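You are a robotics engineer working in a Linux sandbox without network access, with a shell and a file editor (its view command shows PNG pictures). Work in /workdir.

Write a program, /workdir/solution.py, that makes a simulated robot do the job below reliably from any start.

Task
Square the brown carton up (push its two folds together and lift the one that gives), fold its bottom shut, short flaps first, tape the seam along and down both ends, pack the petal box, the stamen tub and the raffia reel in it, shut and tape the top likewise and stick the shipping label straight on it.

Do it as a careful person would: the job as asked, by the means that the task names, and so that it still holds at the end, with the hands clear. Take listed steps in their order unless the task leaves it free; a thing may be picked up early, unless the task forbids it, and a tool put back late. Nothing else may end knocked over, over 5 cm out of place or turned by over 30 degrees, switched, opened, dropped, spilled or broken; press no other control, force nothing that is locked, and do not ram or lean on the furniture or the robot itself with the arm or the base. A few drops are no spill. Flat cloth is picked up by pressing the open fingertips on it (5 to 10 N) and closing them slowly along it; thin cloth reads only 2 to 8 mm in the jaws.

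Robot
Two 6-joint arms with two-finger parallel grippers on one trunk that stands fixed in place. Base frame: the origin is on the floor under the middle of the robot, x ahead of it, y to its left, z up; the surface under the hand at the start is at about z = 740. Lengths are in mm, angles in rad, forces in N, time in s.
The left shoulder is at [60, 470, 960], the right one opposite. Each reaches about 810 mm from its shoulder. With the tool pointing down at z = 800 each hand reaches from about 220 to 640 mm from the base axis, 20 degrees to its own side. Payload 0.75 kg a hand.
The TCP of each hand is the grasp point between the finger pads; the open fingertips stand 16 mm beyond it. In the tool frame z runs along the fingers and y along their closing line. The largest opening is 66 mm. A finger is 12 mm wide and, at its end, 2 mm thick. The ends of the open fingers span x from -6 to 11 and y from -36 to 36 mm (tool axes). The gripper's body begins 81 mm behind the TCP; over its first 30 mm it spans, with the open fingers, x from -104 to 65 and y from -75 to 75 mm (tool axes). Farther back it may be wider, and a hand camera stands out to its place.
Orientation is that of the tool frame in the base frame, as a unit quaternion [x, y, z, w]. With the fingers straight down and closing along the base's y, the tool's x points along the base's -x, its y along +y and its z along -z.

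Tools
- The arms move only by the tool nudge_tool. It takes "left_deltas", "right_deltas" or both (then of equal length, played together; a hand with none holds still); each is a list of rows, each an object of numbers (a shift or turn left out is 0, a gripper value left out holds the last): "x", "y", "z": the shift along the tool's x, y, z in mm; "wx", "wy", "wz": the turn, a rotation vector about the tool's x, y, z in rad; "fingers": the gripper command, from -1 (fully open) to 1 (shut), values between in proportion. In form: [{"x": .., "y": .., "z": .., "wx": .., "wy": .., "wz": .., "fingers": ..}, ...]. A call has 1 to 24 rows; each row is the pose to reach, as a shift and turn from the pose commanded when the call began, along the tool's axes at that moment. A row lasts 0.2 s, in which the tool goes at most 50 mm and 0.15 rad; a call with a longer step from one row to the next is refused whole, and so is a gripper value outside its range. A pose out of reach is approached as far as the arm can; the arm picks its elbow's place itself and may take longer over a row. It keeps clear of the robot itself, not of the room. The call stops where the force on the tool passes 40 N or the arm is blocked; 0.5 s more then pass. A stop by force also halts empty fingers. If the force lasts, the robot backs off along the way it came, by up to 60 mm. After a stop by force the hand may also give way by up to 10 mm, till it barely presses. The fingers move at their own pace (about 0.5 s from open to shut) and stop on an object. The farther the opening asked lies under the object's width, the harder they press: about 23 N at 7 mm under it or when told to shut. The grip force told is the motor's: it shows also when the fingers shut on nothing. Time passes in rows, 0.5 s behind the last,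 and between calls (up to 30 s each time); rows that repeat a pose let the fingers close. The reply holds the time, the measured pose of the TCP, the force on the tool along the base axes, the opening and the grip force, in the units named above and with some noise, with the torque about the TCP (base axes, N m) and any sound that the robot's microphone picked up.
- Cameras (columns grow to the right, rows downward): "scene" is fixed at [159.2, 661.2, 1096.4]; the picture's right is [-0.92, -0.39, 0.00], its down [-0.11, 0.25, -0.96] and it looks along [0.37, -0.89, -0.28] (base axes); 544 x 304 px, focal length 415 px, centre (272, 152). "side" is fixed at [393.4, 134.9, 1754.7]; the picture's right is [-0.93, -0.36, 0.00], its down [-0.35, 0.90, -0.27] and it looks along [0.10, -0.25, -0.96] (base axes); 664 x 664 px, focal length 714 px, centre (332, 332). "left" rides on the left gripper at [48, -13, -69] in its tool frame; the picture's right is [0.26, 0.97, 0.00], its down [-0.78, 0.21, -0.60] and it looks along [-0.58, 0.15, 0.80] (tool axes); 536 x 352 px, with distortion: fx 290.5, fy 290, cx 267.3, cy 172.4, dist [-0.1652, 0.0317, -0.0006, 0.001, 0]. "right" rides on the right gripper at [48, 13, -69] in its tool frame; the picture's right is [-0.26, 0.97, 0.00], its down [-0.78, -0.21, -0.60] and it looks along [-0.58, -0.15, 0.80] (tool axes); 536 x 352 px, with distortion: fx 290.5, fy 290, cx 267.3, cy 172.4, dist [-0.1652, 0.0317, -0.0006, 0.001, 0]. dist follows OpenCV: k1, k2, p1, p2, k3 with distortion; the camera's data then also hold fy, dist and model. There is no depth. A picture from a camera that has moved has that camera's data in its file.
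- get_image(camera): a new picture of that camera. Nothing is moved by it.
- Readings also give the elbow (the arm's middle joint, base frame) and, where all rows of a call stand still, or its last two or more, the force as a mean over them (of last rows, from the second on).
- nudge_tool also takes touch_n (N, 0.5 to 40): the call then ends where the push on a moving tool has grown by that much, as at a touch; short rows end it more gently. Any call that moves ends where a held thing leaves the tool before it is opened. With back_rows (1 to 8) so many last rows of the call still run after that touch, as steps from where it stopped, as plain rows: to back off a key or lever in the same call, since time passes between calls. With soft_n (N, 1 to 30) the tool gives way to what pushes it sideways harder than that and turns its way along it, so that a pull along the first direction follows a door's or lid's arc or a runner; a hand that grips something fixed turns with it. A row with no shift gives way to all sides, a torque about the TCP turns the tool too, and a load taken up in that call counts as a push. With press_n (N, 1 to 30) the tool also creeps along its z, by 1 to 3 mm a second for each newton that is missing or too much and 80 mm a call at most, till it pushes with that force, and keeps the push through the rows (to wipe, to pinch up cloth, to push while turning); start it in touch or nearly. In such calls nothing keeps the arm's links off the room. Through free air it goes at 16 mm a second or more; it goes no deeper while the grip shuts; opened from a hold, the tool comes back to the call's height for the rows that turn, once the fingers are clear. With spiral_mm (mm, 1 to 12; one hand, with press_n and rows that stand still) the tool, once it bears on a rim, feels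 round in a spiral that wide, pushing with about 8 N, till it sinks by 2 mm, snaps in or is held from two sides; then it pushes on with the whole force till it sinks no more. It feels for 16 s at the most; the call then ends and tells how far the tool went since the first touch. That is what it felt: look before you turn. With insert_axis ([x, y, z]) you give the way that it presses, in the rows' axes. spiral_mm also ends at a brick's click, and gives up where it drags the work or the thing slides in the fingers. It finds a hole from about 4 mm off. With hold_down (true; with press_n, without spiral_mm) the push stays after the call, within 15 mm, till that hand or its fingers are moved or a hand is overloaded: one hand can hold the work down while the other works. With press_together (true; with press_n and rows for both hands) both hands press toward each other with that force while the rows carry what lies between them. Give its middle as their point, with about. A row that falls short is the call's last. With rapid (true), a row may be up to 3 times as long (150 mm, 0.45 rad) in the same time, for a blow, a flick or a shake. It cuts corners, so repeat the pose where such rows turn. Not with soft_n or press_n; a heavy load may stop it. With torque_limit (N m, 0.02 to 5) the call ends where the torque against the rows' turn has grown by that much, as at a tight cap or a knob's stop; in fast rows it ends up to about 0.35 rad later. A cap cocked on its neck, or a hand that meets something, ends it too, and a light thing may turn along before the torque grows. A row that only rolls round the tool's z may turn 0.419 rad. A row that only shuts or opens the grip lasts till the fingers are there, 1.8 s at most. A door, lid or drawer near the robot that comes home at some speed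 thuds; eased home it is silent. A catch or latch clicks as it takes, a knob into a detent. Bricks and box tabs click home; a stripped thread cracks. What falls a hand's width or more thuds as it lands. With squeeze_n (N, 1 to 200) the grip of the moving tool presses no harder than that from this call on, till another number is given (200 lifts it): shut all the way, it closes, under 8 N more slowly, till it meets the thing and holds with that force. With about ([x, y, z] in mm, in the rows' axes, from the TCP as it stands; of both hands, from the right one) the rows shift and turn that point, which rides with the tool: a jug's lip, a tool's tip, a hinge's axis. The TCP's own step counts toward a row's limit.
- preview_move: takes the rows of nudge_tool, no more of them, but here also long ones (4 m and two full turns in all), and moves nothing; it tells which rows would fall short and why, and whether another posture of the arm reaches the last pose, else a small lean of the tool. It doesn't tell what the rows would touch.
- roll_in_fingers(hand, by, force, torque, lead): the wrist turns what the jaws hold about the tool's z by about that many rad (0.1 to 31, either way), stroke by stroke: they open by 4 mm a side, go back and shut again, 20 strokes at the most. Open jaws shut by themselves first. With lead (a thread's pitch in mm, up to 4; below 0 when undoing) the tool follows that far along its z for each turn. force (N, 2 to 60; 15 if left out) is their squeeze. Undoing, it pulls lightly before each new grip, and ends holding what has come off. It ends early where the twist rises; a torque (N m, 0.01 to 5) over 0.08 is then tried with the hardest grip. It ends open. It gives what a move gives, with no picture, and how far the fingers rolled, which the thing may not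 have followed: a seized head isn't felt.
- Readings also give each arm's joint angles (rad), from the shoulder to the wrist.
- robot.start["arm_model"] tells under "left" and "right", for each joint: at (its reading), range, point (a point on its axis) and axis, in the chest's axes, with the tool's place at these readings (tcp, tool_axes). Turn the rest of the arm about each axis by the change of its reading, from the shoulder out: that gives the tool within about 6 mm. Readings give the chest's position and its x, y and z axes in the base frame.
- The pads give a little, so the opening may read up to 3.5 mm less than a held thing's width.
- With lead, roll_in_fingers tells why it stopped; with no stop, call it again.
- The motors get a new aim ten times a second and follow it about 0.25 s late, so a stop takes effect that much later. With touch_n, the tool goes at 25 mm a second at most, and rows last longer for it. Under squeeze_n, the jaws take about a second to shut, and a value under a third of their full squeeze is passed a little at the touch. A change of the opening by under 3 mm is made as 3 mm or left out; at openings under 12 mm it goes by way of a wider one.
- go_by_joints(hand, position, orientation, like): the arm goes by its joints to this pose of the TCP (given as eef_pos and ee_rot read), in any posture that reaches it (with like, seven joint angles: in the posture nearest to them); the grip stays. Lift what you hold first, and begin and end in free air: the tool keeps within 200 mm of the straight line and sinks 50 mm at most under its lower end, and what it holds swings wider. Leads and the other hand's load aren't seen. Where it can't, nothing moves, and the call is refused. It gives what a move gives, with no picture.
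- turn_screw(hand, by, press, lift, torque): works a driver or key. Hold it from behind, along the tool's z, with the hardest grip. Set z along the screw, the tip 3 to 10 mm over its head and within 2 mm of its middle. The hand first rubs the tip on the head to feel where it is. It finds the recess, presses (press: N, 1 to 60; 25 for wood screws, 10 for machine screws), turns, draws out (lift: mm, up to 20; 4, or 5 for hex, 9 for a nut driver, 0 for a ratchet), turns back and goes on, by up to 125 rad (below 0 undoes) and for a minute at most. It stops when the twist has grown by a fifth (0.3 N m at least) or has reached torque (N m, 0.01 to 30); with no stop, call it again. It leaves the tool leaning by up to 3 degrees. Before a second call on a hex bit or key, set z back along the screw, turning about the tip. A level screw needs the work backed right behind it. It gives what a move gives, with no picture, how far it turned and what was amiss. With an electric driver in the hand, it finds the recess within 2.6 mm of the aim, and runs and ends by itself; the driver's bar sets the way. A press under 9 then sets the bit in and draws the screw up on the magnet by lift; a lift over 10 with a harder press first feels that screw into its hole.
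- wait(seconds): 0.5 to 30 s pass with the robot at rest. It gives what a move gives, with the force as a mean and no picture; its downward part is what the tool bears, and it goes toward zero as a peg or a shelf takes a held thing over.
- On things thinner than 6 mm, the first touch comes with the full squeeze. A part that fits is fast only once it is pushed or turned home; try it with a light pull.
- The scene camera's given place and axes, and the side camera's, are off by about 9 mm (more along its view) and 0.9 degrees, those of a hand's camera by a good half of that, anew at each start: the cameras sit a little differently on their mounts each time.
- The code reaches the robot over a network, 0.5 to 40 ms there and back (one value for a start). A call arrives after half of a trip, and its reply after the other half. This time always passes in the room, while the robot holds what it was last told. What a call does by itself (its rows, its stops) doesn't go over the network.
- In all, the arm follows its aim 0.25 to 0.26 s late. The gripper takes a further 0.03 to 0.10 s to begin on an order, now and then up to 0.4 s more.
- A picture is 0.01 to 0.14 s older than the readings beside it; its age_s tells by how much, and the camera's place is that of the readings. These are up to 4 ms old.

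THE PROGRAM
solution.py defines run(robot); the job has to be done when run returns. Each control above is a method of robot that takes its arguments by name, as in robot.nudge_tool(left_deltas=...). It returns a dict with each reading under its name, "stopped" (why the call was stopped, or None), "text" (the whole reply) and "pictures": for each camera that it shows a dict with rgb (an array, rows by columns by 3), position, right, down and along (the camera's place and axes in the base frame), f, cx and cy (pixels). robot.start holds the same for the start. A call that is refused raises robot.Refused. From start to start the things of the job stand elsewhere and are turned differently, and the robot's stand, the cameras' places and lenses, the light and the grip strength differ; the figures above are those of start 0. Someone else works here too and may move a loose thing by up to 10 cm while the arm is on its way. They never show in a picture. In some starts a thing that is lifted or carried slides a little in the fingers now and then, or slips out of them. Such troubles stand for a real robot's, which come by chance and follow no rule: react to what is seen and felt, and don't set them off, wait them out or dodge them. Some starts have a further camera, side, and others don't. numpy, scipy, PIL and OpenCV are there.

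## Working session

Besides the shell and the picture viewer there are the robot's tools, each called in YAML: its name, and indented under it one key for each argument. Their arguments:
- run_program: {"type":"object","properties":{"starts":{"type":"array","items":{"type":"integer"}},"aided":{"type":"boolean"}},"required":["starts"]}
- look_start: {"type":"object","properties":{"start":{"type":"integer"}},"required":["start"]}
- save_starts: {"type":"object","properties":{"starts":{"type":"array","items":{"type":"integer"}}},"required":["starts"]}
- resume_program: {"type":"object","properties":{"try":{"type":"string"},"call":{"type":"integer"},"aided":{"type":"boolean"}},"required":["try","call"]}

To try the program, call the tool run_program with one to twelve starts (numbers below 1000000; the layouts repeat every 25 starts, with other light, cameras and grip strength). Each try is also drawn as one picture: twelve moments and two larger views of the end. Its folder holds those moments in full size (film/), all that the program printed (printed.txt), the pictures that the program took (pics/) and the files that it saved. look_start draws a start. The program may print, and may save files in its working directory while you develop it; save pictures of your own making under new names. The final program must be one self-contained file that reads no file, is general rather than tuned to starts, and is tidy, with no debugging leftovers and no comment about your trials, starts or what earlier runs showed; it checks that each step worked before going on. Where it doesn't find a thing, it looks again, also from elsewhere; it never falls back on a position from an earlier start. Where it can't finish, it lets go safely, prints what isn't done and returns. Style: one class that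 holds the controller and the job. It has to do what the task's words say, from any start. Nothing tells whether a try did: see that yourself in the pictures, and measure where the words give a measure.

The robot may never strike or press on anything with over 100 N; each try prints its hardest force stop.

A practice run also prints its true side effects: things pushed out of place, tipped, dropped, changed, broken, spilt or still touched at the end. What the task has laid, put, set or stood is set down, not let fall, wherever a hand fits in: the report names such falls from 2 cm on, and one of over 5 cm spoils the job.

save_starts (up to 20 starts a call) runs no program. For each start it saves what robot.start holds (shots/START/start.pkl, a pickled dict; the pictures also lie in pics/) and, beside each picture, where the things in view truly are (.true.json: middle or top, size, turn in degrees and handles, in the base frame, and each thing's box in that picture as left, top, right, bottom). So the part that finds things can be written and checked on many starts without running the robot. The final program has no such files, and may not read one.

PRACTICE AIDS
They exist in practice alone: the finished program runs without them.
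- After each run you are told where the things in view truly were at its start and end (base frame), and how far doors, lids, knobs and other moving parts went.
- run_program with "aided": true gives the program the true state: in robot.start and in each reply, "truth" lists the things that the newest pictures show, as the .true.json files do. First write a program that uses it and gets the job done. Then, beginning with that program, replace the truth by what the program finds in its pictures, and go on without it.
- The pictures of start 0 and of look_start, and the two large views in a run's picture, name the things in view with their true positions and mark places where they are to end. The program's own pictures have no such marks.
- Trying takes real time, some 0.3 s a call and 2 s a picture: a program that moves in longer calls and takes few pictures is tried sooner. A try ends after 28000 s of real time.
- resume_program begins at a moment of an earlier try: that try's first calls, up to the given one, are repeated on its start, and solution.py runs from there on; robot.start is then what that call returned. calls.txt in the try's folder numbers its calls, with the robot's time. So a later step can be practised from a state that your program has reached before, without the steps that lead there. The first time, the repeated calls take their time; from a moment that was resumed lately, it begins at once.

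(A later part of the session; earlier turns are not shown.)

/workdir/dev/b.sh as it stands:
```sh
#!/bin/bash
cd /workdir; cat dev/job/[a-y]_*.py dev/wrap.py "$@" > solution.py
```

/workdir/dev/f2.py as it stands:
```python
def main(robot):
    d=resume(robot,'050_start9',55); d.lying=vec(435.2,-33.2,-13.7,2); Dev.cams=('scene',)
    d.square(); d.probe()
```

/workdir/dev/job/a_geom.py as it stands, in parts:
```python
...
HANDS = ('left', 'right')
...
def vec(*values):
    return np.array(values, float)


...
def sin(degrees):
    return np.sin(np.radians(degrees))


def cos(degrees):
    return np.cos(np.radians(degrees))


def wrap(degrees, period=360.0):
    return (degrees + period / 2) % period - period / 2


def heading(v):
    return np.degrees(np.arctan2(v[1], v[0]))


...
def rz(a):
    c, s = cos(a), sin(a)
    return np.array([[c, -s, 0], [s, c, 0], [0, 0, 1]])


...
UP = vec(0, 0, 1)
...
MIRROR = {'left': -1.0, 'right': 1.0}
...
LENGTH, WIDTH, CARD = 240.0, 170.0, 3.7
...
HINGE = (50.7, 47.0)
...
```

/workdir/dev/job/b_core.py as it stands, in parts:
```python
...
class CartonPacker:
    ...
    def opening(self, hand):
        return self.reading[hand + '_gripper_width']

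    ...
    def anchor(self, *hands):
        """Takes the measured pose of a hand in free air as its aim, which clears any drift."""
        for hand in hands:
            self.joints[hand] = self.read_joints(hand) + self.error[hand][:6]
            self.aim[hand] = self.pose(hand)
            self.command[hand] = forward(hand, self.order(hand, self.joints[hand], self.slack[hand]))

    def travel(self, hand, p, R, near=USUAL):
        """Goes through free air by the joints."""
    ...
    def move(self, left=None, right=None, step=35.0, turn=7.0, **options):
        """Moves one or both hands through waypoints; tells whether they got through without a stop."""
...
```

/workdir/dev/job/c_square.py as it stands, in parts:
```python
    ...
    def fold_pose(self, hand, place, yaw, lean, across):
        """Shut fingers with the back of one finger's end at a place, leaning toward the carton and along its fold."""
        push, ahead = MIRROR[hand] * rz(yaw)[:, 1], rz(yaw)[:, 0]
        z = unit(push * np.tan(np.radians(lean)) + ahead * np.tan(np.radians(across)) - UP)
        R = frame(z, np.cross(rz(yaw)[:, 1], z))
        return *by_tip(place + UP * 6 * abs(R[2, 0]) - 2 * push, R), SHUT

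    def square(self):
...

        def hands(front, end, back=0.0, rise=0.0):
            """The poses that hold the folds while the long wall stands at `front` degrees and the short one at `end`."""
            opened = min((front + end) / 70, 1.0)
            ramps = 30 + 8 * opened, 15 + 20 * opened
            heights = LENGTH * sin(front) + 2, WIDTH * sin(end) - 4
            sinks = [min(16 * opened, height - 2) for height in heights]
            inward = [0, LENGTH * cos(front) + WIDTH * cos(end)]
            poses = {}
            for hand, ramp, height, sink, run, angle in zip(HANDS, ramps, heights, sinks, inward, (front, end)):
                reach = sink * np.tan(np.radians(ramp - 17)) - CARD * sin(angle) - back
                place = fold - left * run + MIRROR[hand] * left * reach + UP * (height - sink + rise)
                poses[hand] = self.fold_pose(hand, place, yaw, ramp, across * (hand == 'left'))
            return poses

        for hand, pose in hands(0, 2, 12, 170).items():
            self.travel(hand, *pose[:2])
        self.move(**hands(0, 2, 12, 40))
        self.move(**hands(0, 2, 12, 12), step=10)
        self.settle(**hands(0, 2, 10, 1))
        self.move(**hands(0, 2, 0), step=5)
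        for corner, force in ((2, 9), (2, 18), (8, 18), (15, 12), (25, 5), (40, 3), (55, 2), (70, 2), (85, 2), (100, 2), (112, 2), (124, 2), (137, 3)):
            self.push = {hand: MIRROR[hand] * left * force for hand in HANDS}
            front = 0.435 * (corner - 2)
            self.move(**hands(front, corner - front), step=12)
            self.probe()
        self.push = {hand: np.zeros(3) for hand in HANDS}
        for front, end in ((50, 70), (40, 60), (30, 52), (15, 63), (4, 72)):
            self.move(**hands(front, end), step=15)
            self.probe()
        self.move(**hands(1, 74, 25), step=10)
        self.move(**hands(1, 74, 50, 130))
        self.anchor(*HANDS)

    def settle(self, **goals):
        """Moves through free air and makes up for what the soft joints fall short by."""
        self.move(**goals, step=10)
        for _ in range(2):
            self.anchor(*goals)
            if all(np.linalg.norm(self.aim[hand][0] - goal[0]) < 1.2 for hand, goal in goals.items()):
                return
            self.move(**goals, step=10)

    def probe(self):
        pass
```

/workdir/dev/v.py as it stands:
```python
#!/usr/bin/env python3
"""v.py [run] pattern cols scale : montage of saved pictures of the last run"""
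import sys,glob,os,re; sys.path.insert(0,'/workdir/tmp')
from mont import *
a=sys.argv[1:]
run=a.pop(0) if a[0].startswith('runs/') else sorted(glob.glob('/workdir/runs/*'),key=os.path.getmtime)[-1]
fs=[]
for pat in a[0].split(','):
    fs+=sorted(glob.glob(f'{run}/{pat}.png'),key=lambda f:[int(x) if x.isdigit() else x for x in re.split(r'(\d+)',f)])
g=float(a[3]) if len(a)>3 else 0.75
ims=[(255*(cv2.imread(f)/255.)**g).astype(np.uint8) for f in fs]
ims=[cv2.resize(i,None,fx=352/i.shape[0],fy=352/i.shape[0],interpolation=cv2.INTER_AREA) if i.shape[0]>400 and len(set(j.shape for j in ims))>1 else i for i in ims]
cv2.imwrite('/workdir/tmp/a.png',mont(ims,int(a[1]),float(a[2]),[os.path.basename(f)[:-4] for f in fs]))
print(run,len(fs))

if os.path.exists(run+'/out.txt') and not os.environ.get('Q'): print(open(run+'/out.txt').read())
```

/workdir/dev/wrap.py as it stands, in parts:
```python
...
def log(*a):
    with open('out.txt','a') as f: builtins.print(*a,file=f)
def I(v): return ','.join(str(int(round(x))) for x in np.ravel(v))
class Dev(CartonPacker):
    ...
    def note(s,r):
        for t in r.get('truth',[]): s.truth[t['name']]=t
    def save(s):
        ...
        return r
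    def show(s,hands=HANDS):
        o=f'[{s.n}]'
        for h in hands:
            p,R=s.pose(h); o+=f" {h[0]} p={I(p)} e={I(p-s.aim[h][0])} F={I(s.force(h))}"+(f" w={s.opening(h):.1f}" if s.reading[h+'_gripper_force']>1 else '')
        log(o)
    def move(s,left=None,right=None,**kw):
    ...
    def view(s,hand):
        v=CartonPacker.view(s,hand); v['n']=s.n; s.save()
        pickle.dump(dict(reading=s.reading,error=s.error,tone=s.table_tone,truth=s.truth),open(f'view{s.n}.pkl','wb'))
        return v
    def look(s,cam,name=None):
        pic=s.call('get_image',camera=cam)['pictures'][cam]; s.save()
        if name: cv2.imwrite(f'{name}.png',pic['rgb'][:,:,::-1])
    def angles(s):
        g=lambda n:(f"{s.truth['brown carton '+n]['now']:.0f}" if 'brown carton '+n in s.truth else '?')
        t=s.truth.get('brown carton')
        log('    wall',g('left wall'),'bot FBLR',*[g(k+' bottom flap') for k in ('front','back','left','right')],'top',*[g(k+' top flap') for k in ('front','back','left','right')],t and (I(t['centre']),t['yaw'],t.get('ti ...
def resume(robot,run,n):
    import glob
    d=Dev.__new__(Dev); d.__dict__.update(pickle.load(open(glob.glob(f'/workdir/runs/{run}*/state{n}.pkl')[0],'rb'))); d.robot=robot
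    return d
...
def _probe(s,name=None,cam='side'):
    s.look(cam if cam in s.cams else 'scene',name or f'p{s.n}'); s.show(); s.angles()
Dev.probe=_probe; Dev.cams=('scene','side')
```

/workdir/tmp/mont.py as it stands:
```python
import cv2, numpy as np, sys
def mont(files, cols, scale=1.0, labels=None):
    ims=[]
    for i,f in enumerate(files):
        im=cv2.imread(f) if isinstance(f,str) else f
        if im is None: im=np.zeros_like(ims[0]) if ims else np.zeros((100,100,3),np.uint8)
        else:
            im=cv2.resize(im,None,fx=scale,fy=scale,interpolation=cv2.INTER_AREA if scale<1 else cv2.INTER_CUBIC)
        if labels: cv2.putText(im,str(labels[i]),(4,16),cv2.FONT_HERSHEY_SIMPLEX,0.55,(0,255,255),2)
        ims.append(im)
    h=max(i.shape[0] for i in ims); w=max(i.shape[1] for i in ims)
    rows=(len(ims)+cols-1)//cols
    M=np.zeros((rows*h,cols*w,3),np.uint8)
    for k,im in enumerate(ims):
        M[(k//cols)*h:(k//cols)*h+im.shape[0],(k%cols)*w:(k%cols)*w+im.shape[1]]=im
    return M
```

resume_program:
  try: "050_start9"
  call: 55
  aided: true

```text
start 9: the program ran to its end; ended at 199 s after 178 calls; force stops 1, the hardest at 40 N; side effects: carton left is still touched; carton left bottom is still touched; picture: runs/052_start9/film.png
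truly, at the start (base frame, mm): brown carton middle [433.0, -36.0, 742.0], turned -104.0 degrees; petal box middle [319.0, 286.0, 760.0], turned -106.0 degrees; brown carton inside top [390.0, -25.0, 828.0], turned -104.0 degrees; stamen tub middle [453.0, 343.0, 769.0], turned -90.0 degrees; raffia reel middle [442.0, 235.0, 765.0], turned -84.0 degrees; shipping label middle [560.0, 308.0, 815.0], turned -118.0 degrees; brown carton left bottom flap middle [354.0, 19.0, 749.0], turned to 0.0 degrees (shut 90.0, open 0.0); brown carton front bottom flap middle [342.0, -14.0, 742.0], turned to 0.0 degrees (shut 90.0, open 0.0); brown carton left wall middle [441.0, -2.0, 749.0], turned to 2.0 degrees (shut 90.0, open 0.0); brown carton back bottom flap middle [302.0, -179.0, 752.0], turned to 0.0 degrees (shut 90.0, open 0.0); brown carton back wall middle [393.0, -201.0, 752.0], turned to 178.0 degrees (shut 90.0, open 0.0); brown carton left top flap middle [529.0, -23.0, 749.0], turned to 0.0 degrees (shut 90.0, open 0.0); brown carton front top flap middle [524.0, -58.0, 742.0], turned to 0.0 degrees (shut 90.0, open 0.0); brown carton back top flap middle [484.0, -223.0, 752.0], turned to 0.0 degrees (shut 90.0, open 0.0); label feeder middle [583.0, 296.0, 777.0], turned -118.0 degrees; carton leaflet middle [776.0, -47.0, 873.0], turned -77.0 degrees
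truly, at the end (base frame, mm): petal box middle [319.0, 286.0, 760.0], turned -106.0 degrees; brown carton inside top [463.0, 34.0, 828.0], turned -102.0 degrees; stamen tub middle [453.0, 343.0, 769.0], turned -90.0 degrees; raffia reel middle [442.0, 235.0, 765.0], turned -84.0 degrees; shipping label middle [560.0, 308.0, 815.0], turned -118.0 degrees; brown carton left wall middle [513.0, 60.0, 749.0], turned to 2.0 degrees (shut 90.0, open 0.0); brown carton left bottom flap middle [425.0, 78.0, 749.0], turned to 0.0 degrees (shut 90.0, open 0.0); brown carton front bottom flap middle [414.0, 44.0, 742.0], turned to 0.2 degrees (shut 90.0, open 0.0); brown carton left top flap middle [602.0, 42.0, 749.0], turned to -0.1 degrees (shut 90.0, open 0.0); brown carton front top flap middle [598.0, 7.0, 742.0], turned to 0.3 degrees (shut 90.0, open 0.0); brown carton back wall middle [472.0, -141.0, 752.0], turned to 178.0 degrees (shut 90.0, open 0.0); brown carton back bottom flap middle [380.0, -122.0, 752.0], turned to 0.1 degrees (shut 90.0, open 0.0); brown carton right bottom flap middle [377.0, -157.0, 745.0], turned to 0.1 degrees (shut 90.0, open 0.0); brown carton right wall middle [465.0, -176.0, 745.0], turned to 2.0 degrees (shut 90.0, open 0.0); brown carton back top flap middle [564.0, -160.0, 752.0], turned to -0.1 degrees (shut 90.0, open 0.0); red tape gun middle [550.0, -487.0, 769.0], turned 9.0 degrees
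truly, parts that move: brown carton left bottom flap turns from 90 (shut) to 0 (open) degrees: 0 at the start, 0 to 0 on the way, 0 at the end; brown carton front bottom flap turns from 90 (shut) to 0 (open) degrees: 0 at the start, 0 to 0.3 on the way, 0.2 at the end; brown carton left wall turns from 90 (shut) to 0 (open) degrees: 2 at the start, 2 to 10.6 on the way, 2 at the end; brown carton back bottom flap turns from 90 (shut) to 0 (open) degrees: 0 at the start, 0 to 0.1 on the way, 0.1 at the end; brown carton back wall turns from 90 (shut) to 0 (open) degrees: 178 at the start, 169.4 to 178 on the way, 178 at the end; brown carton left top flap turns from 90 (shut) to 0 (open) degrees: 0 at the start, -0.1 to 0 on the way, -0.1 at the end; brown carton front top flap turns from 90 (shut) to 0 (open) degrees: 0 at the start, 0 to 0.5 on the way, 0.3 at the end; brown carton back top flap turns from 90 (shut) to 0 (open) degrees: 0 at the start, -0.1 to 0 on the way, -0.1 at the end
```

```bash
cd /workdir; cat runs/052*/out.txt
```

```text
(3.7, 9.6, 24, 20) z0 2.5 8.5 N  15 20 18 19 19 18 f 24 z 2.3 34.2 D 407.1 w 2.0 -> 10.6 742.0
(3.7, 9.6, 24, 12) z0 3.1 8.2 N  10 13 11 11 10 12 f 14 z 2.1 31.9 D 408.7 w 2.0 -> 2.0 742.0
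(1.5, 9.6, 24, 20) z0 2.5 9.2 N  17 19 18 21 17 19 f 24 z 3.3 33.1 D 407.6 w 2.0 -> 10.2 742.0
(6, 9.6, 24, 20) z0 4.8 9.1 N  18 20 18 19 17 19 f 24 z 3.0 30.6 D 407.7 w 2.0 -> 9.3 742.0
(3.7, 7, 24, 20) z0 2.3 6.6 N  20 19 15 19 18 19 f 23 z 2.1 29.9 D 407.4 w 2.1 -> 9.1 743.0
(3.7, 12, 24, 20) z0 3.7 12.5 N  18 18 19 20 18 20 f 24 z 3.0 35.2 D 406.5 w 2.0 -> 10.6 742.0
(3.7, 3, 24, 20) z0 4.6 4.1 N  18 18 17 18 19 19 f 21 z 2.1 24.2 D 407.7 w 2.9 -> 7.8 744.0
(3.7, 3, 12, 20) z0 4.4 3.7 N  6 1 1 3 3 1 f 40 z 14.7 33.6 D 319.8 w 2.0 -> 2.0 742.0
(3.7, 7, 12, 20) z0 8.4 7.1 N  6 8 9 11 11 10 f 40 z 14.1 34.9 D 332.5 w 2.0 -> 2.0 742.0
(1.5, 3, 12, 20) z0 8.6 3.0 N  8 7 2 2 3 3 f 40 z 10.0 34.5 D 327.9 w 2.0 -> 2.0 742.0
  TEXT 221 ['stopped in row 1 (left hand): the force on the tool passed its limit at 40 N (the readings are from after the stop); the commanded pose is now the mea']
[221] l p=475,65,764 e=0,0,0 F=0,0,3 w=0.0 r p=359,-358,763 e=0,0,0 F=1,0,0 w=0.0
(3.7, 9.6, 24, 8) z0 10.2 8.0 N  3 3 3 1 0 0 f 28 z 12.0 38.6 D 345.3 w 2.0 -> 2.0 742.0
```

```bash
cd /workdir
python3 - <<'E'
p='dev/job/c_square.py'; s=open(p).read()
a=s.index("        def hands(front"); b=s.index("    def settle")
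s=s[:a]+'''        def hands(front, end, back=0.0, rise=0.0):
            """The poses that hold the folds while the long wall stands at `front` degrees and the short one at `end`."""
            opened = min((front + end - 2) / 70, 1.0)
            ramps = 30 + 8 * opened, 24 + 11 * opened
            heights = max(LENGTH * sin(front) - 3, 0.5), WIDTH * sin(end) - 1 - 3 * opened
            runs = 0, LENGTH * cos(front) + WIDTH * cos(end)
            return {hand: self.fold_pose(hand, fold - left * run - MIRROR[hand] * left * (CARD * sin(angle) + back) + UP * (height + rise),
                                         yaw, ramp, across * (hand == 'left'))
                    for hand, ramp, height, run, angle in zip(HANDS, ramps, heights, runs, (front, end))}

        def squeeze(force):
            self.push = {hand: MIRROR[hand] * left * force for hand in HANDS}

        for hand, pose in hands(0, 2, 12, 170).items():
            self.travel(hand, *pose[:2])
        self.move(**hands(0, 2, 12, 40))
        self.move(**hands(0, 2, 12, 10), step=10)
        self.settle(**hands(0, 2, 8, 1))
        self.move(**hands(0, 2), step=4)
        force = 0.0
        for end in (2, 2, 2, 2, 4, 6, 8, 11, 14):
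            felt = (self.force('left') - self.force('right')) @ left / 2
            force = np.clip(force + min(0.7 * (21 - felt), 9), 0, 30)
            squeeze(force)
            self.move(**hands(0, end), step=5)
        self.probe()
        for front, end, force in ((0, 20, 12), (4, 24, 8), (12, 28, 5), (22, 34, 3), (30, 40, 2), (37, 48, 2), (43, 57, 2), (49, 63, 2), (54, 70, 2), (60, 77, 3)):
            squeeze(force)
            self.move(**hands(front, end), step=12)
            self.probe()
        squeeze(0)
        for front, end in ((50, 68), (40, 58), (30, 50), (15, 61), (4, 70)):
            self.move(**hands(front, end), step=15)
            self.probe()
        self.move(**hands(1, 74, 25), step=10)
        self.move(**hands(1, 74, 50, 130))
        self.anchor(*HANDS)

'''+s[b:]
open(p,'w').write(s)
E
dev/b.sh dev/f2.py; python3 dev/mock.py 050_start9 55
```

```text
mock ok
```

resume_program:
  try: "050_start9"
  call: 55
  aided: true

```text
start 9: the program ran to its end; ended at 99 s after 51 calls; force stops 0; side effects: none; picture: runs/053_start9/film.png
truly, at the start (base frame, mm): brown carton middle [433.0, -36.0, 742.0], turned -104.0 degrees; petal box middle [319.0, 286.0, 760.0], turned -106.0 degrees; brown carton inside top [390.0, -25.0, 828.0], turned -104.0 degrees; stamen tub middle [453.0, 343.0, 769.0], turned -90.0 degrees; raffia reel middle [442.0, 235.0, 765.0], turned -84.0 degrees; shipping label middle [560.0, 308.0, 815.0], turned -118.0 degrees; brown carton left bottom flap middle [354.0, 19.0, 749.0], turned to 0.0 degrees (shut 90.0, open 0.0); brown carton front bottom flap middle [342.0, -14.0, 742.0], turned to 0.0 degrees (shut 90.0, open 0.0); brown carton left wall middle [441.0, -2.0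, 749.0], turned to 2.0 degrees (shut 90.0, open 0.0); brown carton back bottom flap middle [302.0, -179.0, 752.0], turned to 0.0 degrees (shut 90.0, open 0.0); brown carton back wall middle [393.0, -201.0, 752.0], turned to 178.0 degrees (shut 90.0, open 0.0); brown carton left top flap middle [529.0, -23.0, 749.0], turned to 0.0 degrees (shut 90.0, open 0.0); brown carton front top flap middle [524.0, -58.0, 742.0], turned to 0.0 degrees (shut 90.0, open 0.0); brown carton back top flap middle [484.0, -223.0, 752.0], turned to 0.0 degrees (shut 90.0, open 0.0); label feeder middle [583.0, 296.0, 777.0], turned -118.0 degrees; carton leaflet middle [776.0, -47.0, 873.0], turned -77.0 degrees
truly, at the end (base frame, mm): petal box middle [319.0, 286.0, 760.0], turned -106.0 degrees; brown carton inside top [466.0, 132.0, 865.0], turned -113.0 degrees; stamen tub middle [453.0, 343.0, 769.0], turned -90.0 degrees; raffia reel middle [445.0, 252.0, 765.0], turned -88.0 degrees; shipping label middle [560.0, 308.0, 815.0], turned -118.0 degrees; brown carton left wall middle [522.0, 158.0, 789.0], turned to 2.0 degrees (shut 90.0, open 0.0); brown carton left bottom flap middle [439.0, 193.0, 794.0], turned to -1.5 degrees (shut 90.0, open 0.0); brown carton front bottom flap middle [422.0, 164.0, 783.0], turned to 1.9 degrees (shut 90.0, open 0.0); brown carton left top flap middle [605.0, 123.0, 786.0], turned to -0.7 degrees (shut 90.0, open 0.0); brown carton front top flap middle [595.0, 91.0, 775.0], turned to 1.0 degrees (shut 90.0, open 0.0); label feeder middle [583.0, 296.0, 777.0], turned -118.0 degrees; brown carton back wall middle [442.0, -29.0, 764.0], turned to 178.0 degrees (shut 90.0, open 0.0); brown carton back bottom flap middle [356.0, 8.0, 769.0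], turned to -1.2 degrees (shut 90.0, open 0.0); brown carton back top flap middle [528.0, -65.0, 762.0], turned to -1.8 degrees (shut 90.0, open 0.0); brown carton right wall middle [428.0, -60.0, 752.0], turned to 2.0 degrees (shut 90.0, open 0.0); brown carton right bottom flap middle [346.0, -25.0, 756.0], turned to 0.1 degrees (shut 90.0, open 0.0)
truly, parts that move: brown carton left bottom flap turns from 90 (shut) to 0 (open) degrees: 0 at the start, -10.4 to 0 on the way, -1.5 at the end; brown carton front bottom flap turns from 90 (shut) to 0 (open) degrees: 0 at the start, 0 to 11.1 on the way, 1.9 at the end; brown carton left wall turns from 90 (shut) to 0 (open) degrees: 2 at the start, 2 to 2 on the way, 2 at the end; brown carton back bottom flap turns from 90 (shut) to 0 (open) degrees: 0 at the start, -6.9 to 0.2 on the way, -1.2 at the end; brown carton back wall turns from 90 (shut) to 0 (open) degrees: 178 at the start, 178 to 178 on the way, 178 at the end; brown carton left top flap turns from 90 (shut) to 0 (open) degrees: 0 at the start, -0.7 to 0.1 on the way, -0.7 at the end; brown carton front top flap turns from 90 (shut) to 0 (open) degrees: 0 at the start, 0 to 1 on the way, 1 at the end; brown carton back top flap turns from 90 (shut) to 0 (open) degrees: 0 at the start, -1.8 to 0.3 on the way, -1.8 at the end
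```

```bash
cd /workdir; python3 dev/v.py 'p*' 6 0.36 | sed 's/ w=0.0//g; s/bot FBLR.*(/(/' | paste - - | cut -c1-170
```

```text
/workdir/runs/053_start9 17	[73] l p=466,89,754 e=0,-4,0 F=10,20,4 r p=362,-319,794 e=-3,1,0 F=-1,-22,-5
    wall 2 ('433,-36,752', -104.0, 5)	[75] l p=466,91,754 e=0,-3,0 F=8,6,4 r p=362,-317,810 e=-5,-2,-1 F=-4,-13,-5
    wall 2 ('433,-36,752', -104.0, 5)	[77] l p=463,97,759 e=-3,3,-9 F=10,2,-7 r p=364,-312,822 e=-3,-1,1 F=-4,-8,-5
    wall 2 ('433,-36,752', -104.0, 5)	[79] l p=470,104,789 e=3,9,-11 F=10,2,-6 r p=366,-307,829 e=-4,-5,-2 F=-4,-10,-6
    wall 2 ('433,-36,752', -104.0, 5)	[81] l p=478,118,826 e=11,22,-14 F=11,13,-5 r p=371,-294,840 e=-3,-12,-6 F=-5,-18,-6
    wall 2 ('433,-36,752', -104.0, 5)	[83] l p=492,134,856 e=25,37,-13 F=5,24,-5 r p=378,-277,850 e=-3,-18,-8 F=-6,-24,-6
    wall 2 ('433,-36,752', -104.0, 5)	  TEXT 84 ['stopped in row 4 (left hand): the arm was blocked; the commanded pose is now the measured one']
[84] l p=515,161,884 e=0,0,0 F=2,0,1 r p=386,-246,866 e=0,0,0 F=-1,0,0	[85] l p=515,161,884 e=0,0,0 F=2,0,1 r p=386,-246,866 e=0,0,0 F=-1,0,0
    wall 2 ('433,-36,752', -104.0, 5)	  TEXT 86 ['stopped in row 8 (left hand): the arm was blocked; the commanded pose is now the measured one']
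[86] l p=527,183,899 e=0,0,0 F=-1,1,1 r p=400,-223,873 e=0,0,0 F=3,1,0	[87] l p=527,183,899 e=0,0,0 F=-1,1,1 r p=400,-223,873 e=0,0,0 F=3,1,0
    wall 2 ('433,-36,752', -104.0, 5)	  TEXT 88 ['stopped in row 9 (left hand): the arm was blocked; the commanded pose is now the measured one']
[88] l p=536,202,909 e=0,0,0 F=-5,2,0 r p=404,-203,877 e=0,0,0 F=3,2,1	[89] l p=536,202,909 e=0,0,0 F=-5,2,0 r p=404,-203,877 e=0,0,0 F=3,2,1
    wall 2 ('433,-36,752', -104.0, 5)	  TEXT 90 ['stopped in row 8 (left hand): the arm was blocked; the commanded pose is now the measured one']
[90] l p=545,221,921 e=0,0,0 F=2,1,1 r p=411,-183,877 e=0,0,0 F=3,2,1	[91] l p=545,221,921 e=0,0,0 F=2,1,1 r p=411,-183,877 e=0,0,0 F=3,2,1
    wall 2 ('433,-36,752', -104.0, 5)	  TEXT 92 ['stopped in row 8 (left hand): the arm was blocked; the commanded pose is now the measured one']
[92] l p=550,243,931 e=0,0,0 F=-2,0,0 r p=422,-161,878 e=0,0,0 F=3,2,0	[93] l p=550,243,931 e=0,0,0 F=-2,0,0 r p=422,-161,878 e=0,0,0 F=3,2,0
    wall 2 ('433,-36,752', -104.0, 5)	  TEXT 94 ['heard: thud']
[95] l p=469,100,927 e=2,2,-6 F=-9,5,-1 r p=407,-147,902 e=-1,-4,-5 F=7,5,-1	    wall 2 ('433,-36,752', -104.0, 5)
[97] l p=466,100,899 e=-1,3,-5 F=2,-1,2 r p=394,-202,888 e=-1,-5,-5 F=7,4,-2	    wall 2 ('433,-36,752', -104.0, 5)
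[99] l p=467,100,865 e=0,4,-5 F=2,-1,3 r p=385,-243,875 e=-1,-5,-4 F=6,3,-4	    wall 2 ('433,-36,752', -104.0, 5)
[101] l p=466,100,806 e=0,4,-6 F=2,-1,2 r p=384,-241,894 e=-2,-5,-4 F=0,-1,-5	    wall 2 ('433,-36,752', -104.0, 5)
[103] l p=474,90,792 e=7,-5,26 F=-11,10,23 r p=388,-225,905 e=-1,-5,-4 F=-2,-3,-4	    wall 2 ('433,-36,752', -104.0, 5)
[106] l p=480,146,876 e=0,0,0 F=-2,0,-4 r p=380,-262,1038 e=0,0,0 F=-1,1,-4	    wall 2 ('433,-36,752', -104.0, 5)
	
```

View /workdir/tmp/a.png

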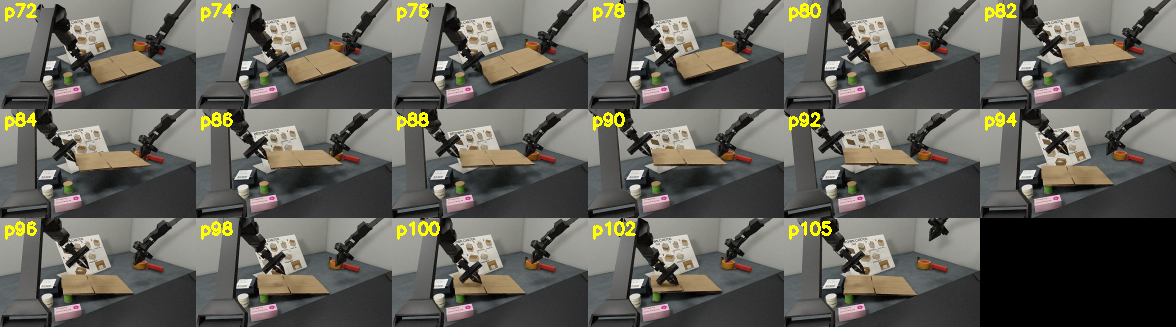

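```bash
cd /workdir
python3 - <<'E'
p='dev/job/c_square.py'; s=open(p).read()
s=s.replace("heights = max(LENGTH * sin(front) - 3, 0.5), WIDTH * sin(end) - 1 - 3 * opened","heights = LENGTH * sin(front) + 2.7 - 6 * min(front / 20, 1), WIDTH * sin(end) + 3 - 7 * opened")
a=s.index("        self.move(**hands(0, 2, 12, 10)"); b=s.index("        for front, end, force in")
s=s[:a]+'''        for rise in (0, -1, 1, 0):
            self.move(**hands(0, 2, 10, 8), step=10)
            self.settle(0.8, **hands(0, 2, 3, rise))
            force, spans = 0.0, []
            for end in (2, 2, 2, 2, 4, 6, 8, 11, 14, 18, 22):
                felt = (self.force('left') - self.force('right')) @ left / 2
                force = np.clip(force + min(0.7 * (21 - max(end - 11, 0) - felt), 9), 0, 30)
                squeeze(force)
                self.move(**hands(0, end, 0, rise), step=5)
                spans.append(np.linalg.norm(np.subtract(*[p + 16 * R[:, 2] for p, R in map(self.pose, HANDS)])))
            self.probe(); log(np.array(spans))
            if spans[-1] < spans[3] - 3:
                break
            self.move(**hands(0, 4), step=8)
            squeeze(0)
            self.move(**hands(0, 2, 10, 2), step=8)
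            self.anchor(*HANDS)
        else:
            raise RuntimeError('the carton does not open')
'''+s[b:]
s=s.replace("((0, 20, 12), (4, 24, 8),","((4, 24, 8),")
s=s.replace('''    def settle(self, **goals):''','''    def settle(self, within, **goals):''').replace("for _ in range(2):\n            self.anchor(*goals)","for _ in range(4):\n            self.anchor(*goals)").replace("goal[0]) < 1.2","goal[0]) < within")
open(p,'w').write(s)
p='dev/wrap.py'; s=open(p).read()
s=s.replace("""        for t in r.get('truth',[]): s.truth[t['name']]=t""","""        for t in r.get('truth',[]): s.truth[t['name']]=t; t['n']=s.n""")
s=s.replace("""        g=lambda n:(f"{s.truth['brown carton '+n]['now']:.0f}" if 'brown carton '+n in s.truth else '?')
        t=s.truth.get('brown carton')
        log('    wall',g('left wall'),'bot FBLR',*[g(k+' bottom flap') for k in ('front','back','left','right')],'top',*[g(k+' top flap') for k in ('front','back','left','right')],t and (I(t['centre']),t['yaw'],t.get('tilt')))""",
"""        T={k[13:]:t for k,t in s.truth.items() if k.startswith('brown carton') and t.get('n',0)>=s.n-2}
        g=lambda n:(f"{T[n]['now']:.0f}" if n in T else '?')
        w=[T[k]['now'] if k!='back wall' else 180-T[k]['now'] for k in('left wall','right wall','back wall') if k in T]
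        t=T.get('')
        return ' '.join(['w',I(w[:1]),'B',*[g(k+' bottom flap') for k in ('front','back','left','right')],'T',*[g(k+' top flap') for k in ('front','back','left','right')],f"({I(t['centre'])} {t['yaw']:.0f} {t['tilt']})" if t else ''])""")
s=s.replace("    def show(s,hands=HANDS):","    def show(s,hands=HANDS,more=''):").replace("if s.reading[h+'_gripper_force']>1 else '')\n        log(o)","if s.reading[h+'_gripper_force']>1 and s.opening(h)>0.5 else '')\n        log(o,more)")
s=s.replace("s.show(); s.angles()","s.show(HANDS,s.angles())")
open(p,'w').write(s)
E
dev/b.sh dev/f2.py; python3 dev/mock.py 050_start9 55
```

```text
  File "/workdir/solution.py", line 662, in run
    try: main(robot)
         ~~~~^^^^^^^
  File "/workdir/solution.py", line 669, in main
    d.square(); d.probe()
    ~~~~~~~~^^
  File "/workdir/solution.py", line 587, in square
    raise RuntimeError('the carton does not open')
RuntimeError: the carton does not open
```

resume_program:
  try: "050_start9"
  call: 55
  aided: true

```text
start 9: the program ran to its end; ended at 113 s after 72 calls; force stops 0; side effects: none; picture: runs/054_start9/film.png
truly, at the start (base frame, mm): brown carton middle [433.0, -36.0, 742.0], turned -104.0 degrees; petal box middle [319.0, 286.0, 760.0], turned -106.0 degrees; brown carton inside top [390.0, -25.0, 828.0], turned -104.0 degrees; stamen tub middle [453.0, 343.0, 769.0], turned -90.0 degrees; raffia reel middle [442.0, 235.0, 765.0], turned -84.0 degrees; shipping label middle [560.0, 308.0, 815.0], turned -118.0 degrees; brown carton left bottom flap middle [354.0, 19.0, 749.0], turned to 0.0 degrees (shut 90.0, open 0.0); brown carton front bottom flap middle [342.0, -14.0, 742.0], turned to 0.0 degrees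 (shut 90.0, open 0.0); brown carton left wall middle [441.0, -2.0, 749.0], turned to 2.0 degrees (shut 90.0, open 0.0); brown carton back bottom flap middle [302.0, -179.0, 752.0], turned to 0.0 degrees (shut 90.0, open 0.0); brown carton back wall middle [393.0, -201.0, 752.0], turned to 178.0 degrees (shut 90.0, open 0.0); brown carton left top flap middle [529.0, -23.0, 749.0], turned to 0.0 degrees (shut 90.0, open 0.0); brown carton front top flap middle [524.0, -58.0, 742.0], turned to 0.0 degrees (shut 90.0, open 0.0); brown carton back top flap middle [484.0, -223.0, 752.0], turned to 0.0 degrees (shut 90.0, open 0.0); label feeder middle [583.0, 296.0, 777.0], turned -118.0 degrees; carton leaflet middle [776.0, -47.0, 873.0], turned -77.0 degrees
truly, at the end (base frame, mm): brown carton middle [437.0, -30.0, 742.0], turned -104.0 degrees; petal box middle [319.0, 286.0, 760.0], turned -106.0 degrees; brown carton inside top [394.0, -20.0, 828.0], turned -104.0 degrees; stamen tub middle [453.0, 343.0, 769.0], turned -90.0 degrees; raffia reel middle [442.0, 235.0, 765.0], turned -84.0 degrees; shipping label middle [560.0, 308.0, 815.0], turned -118.0 degrees; brown carton left wall middle [458.0, 54.0, 822.0], turned to 65.7 degrees (shut 90.0, open 0.0); brown carton left top flap middle [545.0, 33.0, 822.0], turned to 0.0 degrees (shut 90.0, open 0.0); brown carton left bottom flap middle [371.0, 75.0, 822.0], turned to 0.0 degrees (shut 90.0, open 0.0); label feeder middle [583.0, 296.0, 777.0], turned -118.0 degrees; brown carton back wall middle [421.0, -98.0, 900.0], turned to 114.3 degrees (shut 90.0, open 0.0); brown carton right wall middle [400.0, -183.0, 820.0], turned to 65.7 degrees (shut 90.0, open 0.0); brown carton back top flap middle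 [512.0, -120.0, 900.0], turned to 0.1 degrees (shut 90.0, open 0.0); brown carton back bottom flap middle [330.0, -76.0, 900.0], turned to 0.1 degrees (shut 90.0, open 0.0); brown carton front top flap middle [529.0, -53.0, 742.0], turned to 0.0 degrees (shut 90.0, open 0.0); brown carton front bottom flap middle [346.0, -8.0, 742.0], turned to 0.0 degrees (shut 90.0, open 0.0)
truly, parts that move: brown carton left bottom flap turns from 90 (shut) to 0 (open) degrees: 0 at the start, 0 to 0 on the way, 0 at the end; brown carton front bottom flap turns from 90 (shut) to 0 (open) degrees: 0 at the start, 0 to 0.1 on the way, 0 at the end; brown carton left wall turns from 90 (shut) to 0 (open) degrees: 2 at the start, 2 to 135 on the way, 65.7 at the end; brown carton back bottom flap turns from 90 (shut) to 0 (open) degrees: 0 at the start, 0 to 0.1 on the way, 0.1 at the end; brown carton back wall turns from 90 (shut) to 0 (open) degrees: 178 at the start, 45 to 178 on the way, 114.3 at the end; brown carton left top flap turns from 90 (shut) to 0 (open) degrees: 0 at the start, 0 to 0 on the way, 0 at the end; brown carton front top flap turns from 90 (shut) to 0 (open) degrees: 0 at the start, 0 to 0 on the way, 0 at the end; brown carton back top flap turns from 90 (shut) to 0 (open) degrees: 0 at the start, 0 to 0.1 on the way, 0.1 at the end
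```

```bash
cd /workdir; python3 dev/v.py 'p*' 6 0.36 | cut -c1-170
```

```text
/workdir/runs/054_start9 17
[76] l p=464,94,756 e=-2,0,0 F=4,13,0 r p=366,-314,818 e=-1,-1,-1 F=-5,-16,-4 w 2 B 0 0 0 -0 T 0 0 0 -0 (436,-32,758 -103 8)
[409.8 409.1 408.4 408.1 408.2 408.  408.5 409.2 408.9 408.9 408.7]
[96] l p=464,90,756 e=-2,-4,0 F=7,11,5 r p=369,-312,821 e=2,2,3 F=-6,-15,-3 w 21 B 0 0 0 -0 T 0 0 0 -0 (433,-37,742 -104 0)
[409.4 409.8 408.4 408.1 408.8 408.7 407.9 406.8 406.2 404.4 402.1]
[98] l p=462,93,763 e=-4,-1,-8 F=9,0,-6 r p=370,-309,827 e=3,2,3 F=0,-6,-6 w 23 B ? 0 0 -0 T 0 0 0 -0 (432,-35,747 -103 1)
[100] l p=465,95,795 e=-1,1,-7 F=10,0,-4 r p=371,-302,835 e=2,-1,2 F=-1,-4,-5 w 32 B ? 0 0 -0 T 0 0 0 -0 (434,-31,765 -103 8)
[102] l p=466,97,834 e=0,2,-6 F=8,-2,-4 r p=376,-282,848 e=1,0,2 F=-2,-3,-6 w 50 B ? 0 0 -0 T 0 0 0 -0 (436,-25,782 -103 19)
[104] l p=467,97,865 e=1,1,-5 F=0,3,-5 r p=382,-260,861 e=2,-1,2 F=-2,-3,-5 w 65 B ? 0 0 -0 T 0 0 0 -0 (438,-18,797 -104 27)
[106] l p=469,99,891 e=2,2,-3 F=-1,3,-4 r p=388,-227,878 e=0,0,2 F=-3,-4,-2 w 80 B ? 0 0 -0 T 0 0 0 -0 (441,-9,810 -104 35)
[108] l p=469,98,909 e=2,1,-4 F=0,1,-4 r p=398,-191,897 e=2,0,5 F=-7,-5,0 w 97 B ? 0 0 -0 T 0 0 0 -0 (443,-3,819 -104 41)
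[110] l p=468,99,927 e=1,1,-4 F=-1,1,-5 r p=407,-159,907 e=2,0,6 F=-6,-5,0 w 109 B ? 0 0 -0 T 0 0 0 -0 (444,6,828 -104 47)
[112] l p=469,98,940 e=2,0,-4 F=0,1,-4 r p=414,-124,915 e=1,0,6 F=-6,-7,0 w 121 B ? 0 0 -0 T 0 0 0 -0 (446,13,835 -104 51)
[114] l p=468,99,954 e=1,1,-3 F=0,2,-5 r p=424,-84,922 e=1,1,7 F=-8,-8,0 w 135 B ? 0 0 -0 T 0 0 0 -0 (447,23,842 -104 57)
[116] l p=471,102,934 e=4,5,1 F=3,1,3 r p=412,-144,908 e=3,-2,1 F=7,4,-1 w 113 B ? 0 0 -0 T 0 0 0 -0 (448,13,832 -104 49)
[118] l p=470,100,905 e=3,3,1 F=2,1,3 r p=398,-197,896 e=3,0,3 F=6,3,-3 w 93 B ? 0 0 -0 T 0 0 0 -0 (444,-3,817 -104 39)
[120] l p=470,99,871 e=3,3,1 F=2,1,2 r p=388,-239,883 e=3,0,3 F=5,3,-3 w 75 B ? 0 0 -0 T 0 0 0 -0 (441,-15,800 -104 29)
[122] l p=469,99,814 e=2,3,1 F=2,0,3 r p=388,-238,899 e=2,-2,1 F=0,-1,-4 w 70 B ? 0 0 -0 T 0 0 0 -0 (438,-27,771 -104 14)
[124] l p=469,100,771 e=3,4,0 F=-6,8,2 r p=392,-221,913 e=2,-1,4 F=-2,-2,0 w 69 B ? 0 0 -0 T 0 0 0 -0 (437,-30,750 -104 4)
[127] l p=481,143,887 e=0,0,0 F=-1,0,-3 r p=383,-260,1045 e=0,0,0 F=1,1,-4 w 66 B 0 0 0 -0 T 0 0 0 -0 (437,-30,742 -104 0)
```

View /workdir/tmp/a.png

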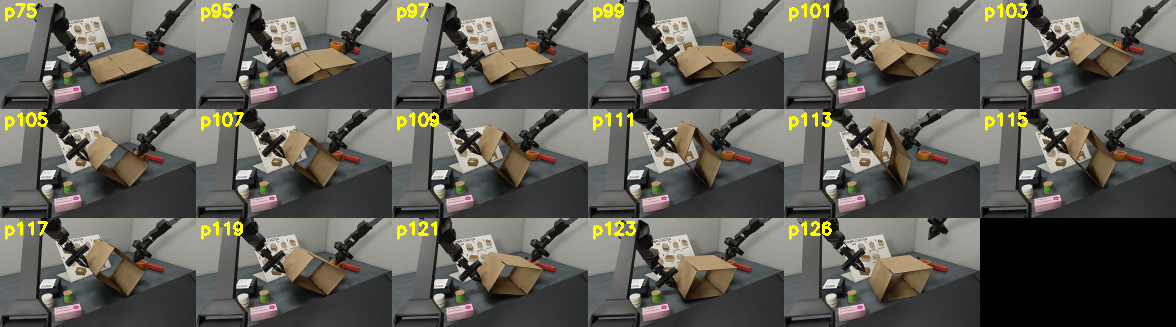

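```bash
cd /workdir; cat > dev/f3.py <<'E'
def main(robot):
    d=resume(robot,'050_start9',55); first=True; rng=np.random.default_rng(0); d.look('scene')
    for k in range(44):
        zl,zr,tl,tr,N,ac=rng.uniform([1.5,6,30,22,16,0],[4.5,12,48,40,29,20])
        t=d.truth['brown carton back wall']; yaw=heading(t['axis'])+180; left=rz(yaw)[:,1]; w0=180-t['now']
        c=vec(t['centre'][0]+2.2,t['centre'][1]+2.8,740)+left*170
        def H(back,rise=0,lift=0): return dict(left=d.fold_pose('left',c+left*(120+back)+UP*(zl+rise),yaw,tl,ac),right=d.fold_pose('right',c-left*(290+back)+UP*(zr+rise+lift),yaw,tr,0))
        if first:
            for h,p in H(10,170).items(): d.travel(h,*p[:2])
            d.move(**H(10,30)); first=False
        d.move(**H(10,6),step=10); d.settle(1.2,**H(3))
        def state():
            P={h:(d.pose(h)[0]+d.pose(h)[1]@vec(0,0,16)-c)@rz(yaw) for h in HANDS}; P['left'][2]-=6*abs(d.pose('left')[1][2,0]); return P,(d.force('left')-d.force('right'))@left/2
        f=0
        def go(lift):
            d.push={h:MIRROR[h]*left*f for h in HANDS}; d.move(**H(0,0,lift),step=5)
        for i,lift in enumerate((0,0,0,0,6,12,19)):
            f=min(f+min((N-state()[1])*0.7,9),36); go(lift)
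            if i==1: P0,_=state()
        P,F=state(); d.look('scene'); w=180-d.truth['brown carton back wall']['now']
        log(f"{'OK ' if w>4 else '-- '} zl {P0['left'][2]:.1f} zr {P0['right'][2]:.1f} tl {tl:.0f} tr {tr:.0f} ac {ac:.0f} N {F:.0f} | zl {P['left'][2]:.1f} D {np.linalg.norm(P['left']-P['right']):.1f} w {w0:.1f} {w:.1f}")
        go(3); f=0; d.push={h:np.zeros(3) for h in HANDS}; d.move(**H(12,1),step=5); d.anchor(*HANDS); d.look('scene')
E
dev/b.sh dev/f3.py; grep -a wall runs/025*/out.txt | cut -c1-12 | tr '\n' ' '
```

```text
    wall 46      wall 30      wall 21      wall 13      wall 30      wall 46      wall 72      wall 83      wall 99      wall 116     wall 133     wall 135     wall 110     wall 74      wall 74      wall 74  
```

resume_program:
  try: "050_start9"
  call: 55
  aided: true

```text
start 9: the program ran to its end; ended at 177 s after 154 calls; force stops 0; side effects: carton right is still touched; carton back is still touched; picture: runs/055_start9/film.png
truly, at the start (base frame, mm): brown carton middle [433.0, -36.0, 742.0], turned -104.0 degrees; petal box middle [319.0, 286.0, 760.0], turned -106.0 degrees; brown carton inside top [390.0, -25.0, 828.0], turned -104.0 degrees; stamen tub middle [453.0, 343.0, 769.0], turned -90.0 degrees; raffia reel middle [442.0, 235.0, 765.0], turned -84.0 degrees; shipping label middle [560.0, 308.0, 815.0], turned -118.0 degrees; brown carton left bottom flap middle [354.0, 19.0, 749.0], turned to 0.0 degrees (shut 90.0, open 0.0); brown carton front bottom flap middle [342.0, -14.0, 742.0], turned to 0.0 degrees (shut 90.0, open 0.0); brown carton left wall middle [441.0, -2.0, 749.0], turned to 2.0 degrees (shut 90.0, open 0.0); brown carton back bottom flap middle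 [302.0, -179.0, 752.0], turned to 0.0 degrees (shut 90.0, open 0.0); brown carton back wall middle [393.0, -201.0, 752.0], turned to 178.0 degrees (shut 90.0, open 0.0); brown carton left top flap middle [529.0, -23.0, 749.0], turned to 0.0 degrees (shut 90.0, open 0.0); brown carton front top flap middle [524.0, -58.0, 742.0], turned to 0.0 degrees (shut 90.0, open 0.0); brown carton back top flap middle [484.0, -223.0, 752.0], turned to 0.0 degrees (shut 90.0, open 0.0); label feeder middle [583.0, 296.0, 777.0], turned -118.0 degrees; carton leaflet middle [776.0, -47.0, 873.0], turned -77.0 degrees
truly, at the end (base frame, mm): petal box middle [319.0, 286.0, 760.0], turned -106.0 degrees; brown carton inside top [414.0, -131.0, 829.0], turned -107.0 degrees; stamen tub middle [453.0, 343.0, 769.0], turned -90.0 degrees; raffia reel middle [442.0, 235.0, 765.0], turned -84.0 degrees; shipping label middle [560.0, 308.0, 815.0], turned -118.0 degrees; brown carton right wall middle [398.0, -341.0, 746.0], turned to 2.8 degrees (shut 90.0, open 0.0); brown carton left wall middle [467.0, -110.0, 750.0], turned to 2.8 degrees (shut 90.0, open 0.0); brown carton right bottom flap middle [312.0, -315.0, 747.0], turned to 0.7 degrees (shut 90.0, open 0.0); brown carton back wall middle [408.0, -307.0, 754.0], turned to 177.2 degrees (shut 90.0, open 0.0); brown carton left bottom flap middle [380.0, -85.0, 750.0], turned to -0.5 degrees (shut 90.0, open 0.0); brown carton back bottom flap middle [318.0, -280.0, 754.0], turned to -0.4 degrees (shut 90.0, open 0.0); brown carton left top flap middle [553.0, -136.0, 750.0], turned to -0.3 degrees (shut 90.0, open 0.0); brown carton back top flap middle [498.0, -333.0, 754.0], turned to -0.3 degrees (shut 90.0, open 0.0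); brown carton front bottom flap middle [367.0, -117.0, 743.0], turned to 0.9 degrees (shut 90.0, open 0.0); brown carton front top flap middle [546.0, -171.0, 742.0], turned to 0.6 degrees (shut 90.0, open 0.0); red tape gun middle [550.0, -487.0, 769.0], turned 9.0 degrees
truly, parts that move: brown carton left bottom flap turns from 90 (shut) to 0 (open) degrees: 0 at the start, -0.6 to 0 on the way, -0.5 at the end; brown carton front bottom flap turns from 90 (shut) to 0 (open) degrees: 0 at the start, 0 to 0.9 on the way, 0.9 at the end; brown carton left wall turns from 90 (shut) to 0 (open) degrees: 2 at the start, 2 to 9.4 on the way, 2.8 at the end; brown carton back bottom flap turns from 90 (shut) to 0 (open) degrees: 0 at the start, -0.4 to 0 on the way, -0.4 at the end; brown carton back wall turns from 90 (shut) to 0 (open) degrees: 178 at the start, 170.6 to 178 on the way, 177.2 at the end; brown carton left top flap turns from 90 (shut) to 0 (open) degrees: 0 at the start, -0.3 to 0 on the way, -0.3 at the end; brown carton front top flap turns from 90 (shut) to 0 (open) degrees: 0 at the start, 0 to 0.6 on the way, 0.6 at the end; brown carton back top flap turns from 90 (shut) to 0 (open) degrees: 0 at the start, -0.3 to 0 on the way, -0.3 at the end
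```

```bash
cd /workdir; sort -k1,1 -k3,3n runs/055*/out.txt | cut -c1-120
```

```text
                  ~~~^^^^^^^^^^^^^^^^^^^^^^^^^^^^^^^^^^^^^^^^^^^^^^^^^^^^^^^^^^^^^^^^^^^^^^^^^^^^^
    for states in zip(*[self.stations(hand, rows[-1][hand], goals[hand], count) for hand in ways]):
    ok=CartonPacker.move(s,left,right,**kw); s.save()
    raise RuntimeError(f'a place is out of the {hand} arm\'s reach')
    rows = self.rows(ways, step, turn)
  File "solution.py", line 338, in stations
  File "solution.py", line 359, in rows
  File "solution.py", line 372, in move
--  zl 1.4 zr 12.8 tl 47 tr 28 ac 6 N 23 | zl 1.7 D 408.5 w 2.0 2.0
--  zl 3.2 zr 8.0 tl 48 tr 40 ac 13 N 21 | zl 1.7 D 407.6 w 2.0 2.0
--  zl 3.3 zr 10.0 tl 37 tr 38 ac 12 N 21 | zl 1.5 D 408.8 w 2.2 2.0
--  zl 3.4 zr 7.7 tl 32 tr 35 ac 6 N 21 | zl 4.7 D 408.9 w 2.0 2.0
OK  zl 1.1 zr 9.0 tl 40 tr 39 ac 0 N 24 | zl 0.3 D 408.5 w 2.0 8.1
OK  zl 2.1 zr 12.6 tl 44 tr 26 ac 1 N 25 | zl 3.3 D 407.1 w 2.0 9.4
OK  zl 4.2 zr 10.4 tl 31 tr 24 ac 13 N 23 | zl 5.8 D 407.8 w 2.0 8.5
OK  zl 4.7 zr 8.9 tl 31 tr 22 ac 18 N 25 | zl 4.1 D 406.9 w 2.0 9.2
OK  zl 6.3 zr 6.2 tl 43 tr 25 ac 11 N 25 | zl 6.8 D 407.0 w 2.0 8.0
RuntimeError: a place is out of the left arm's reach
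```

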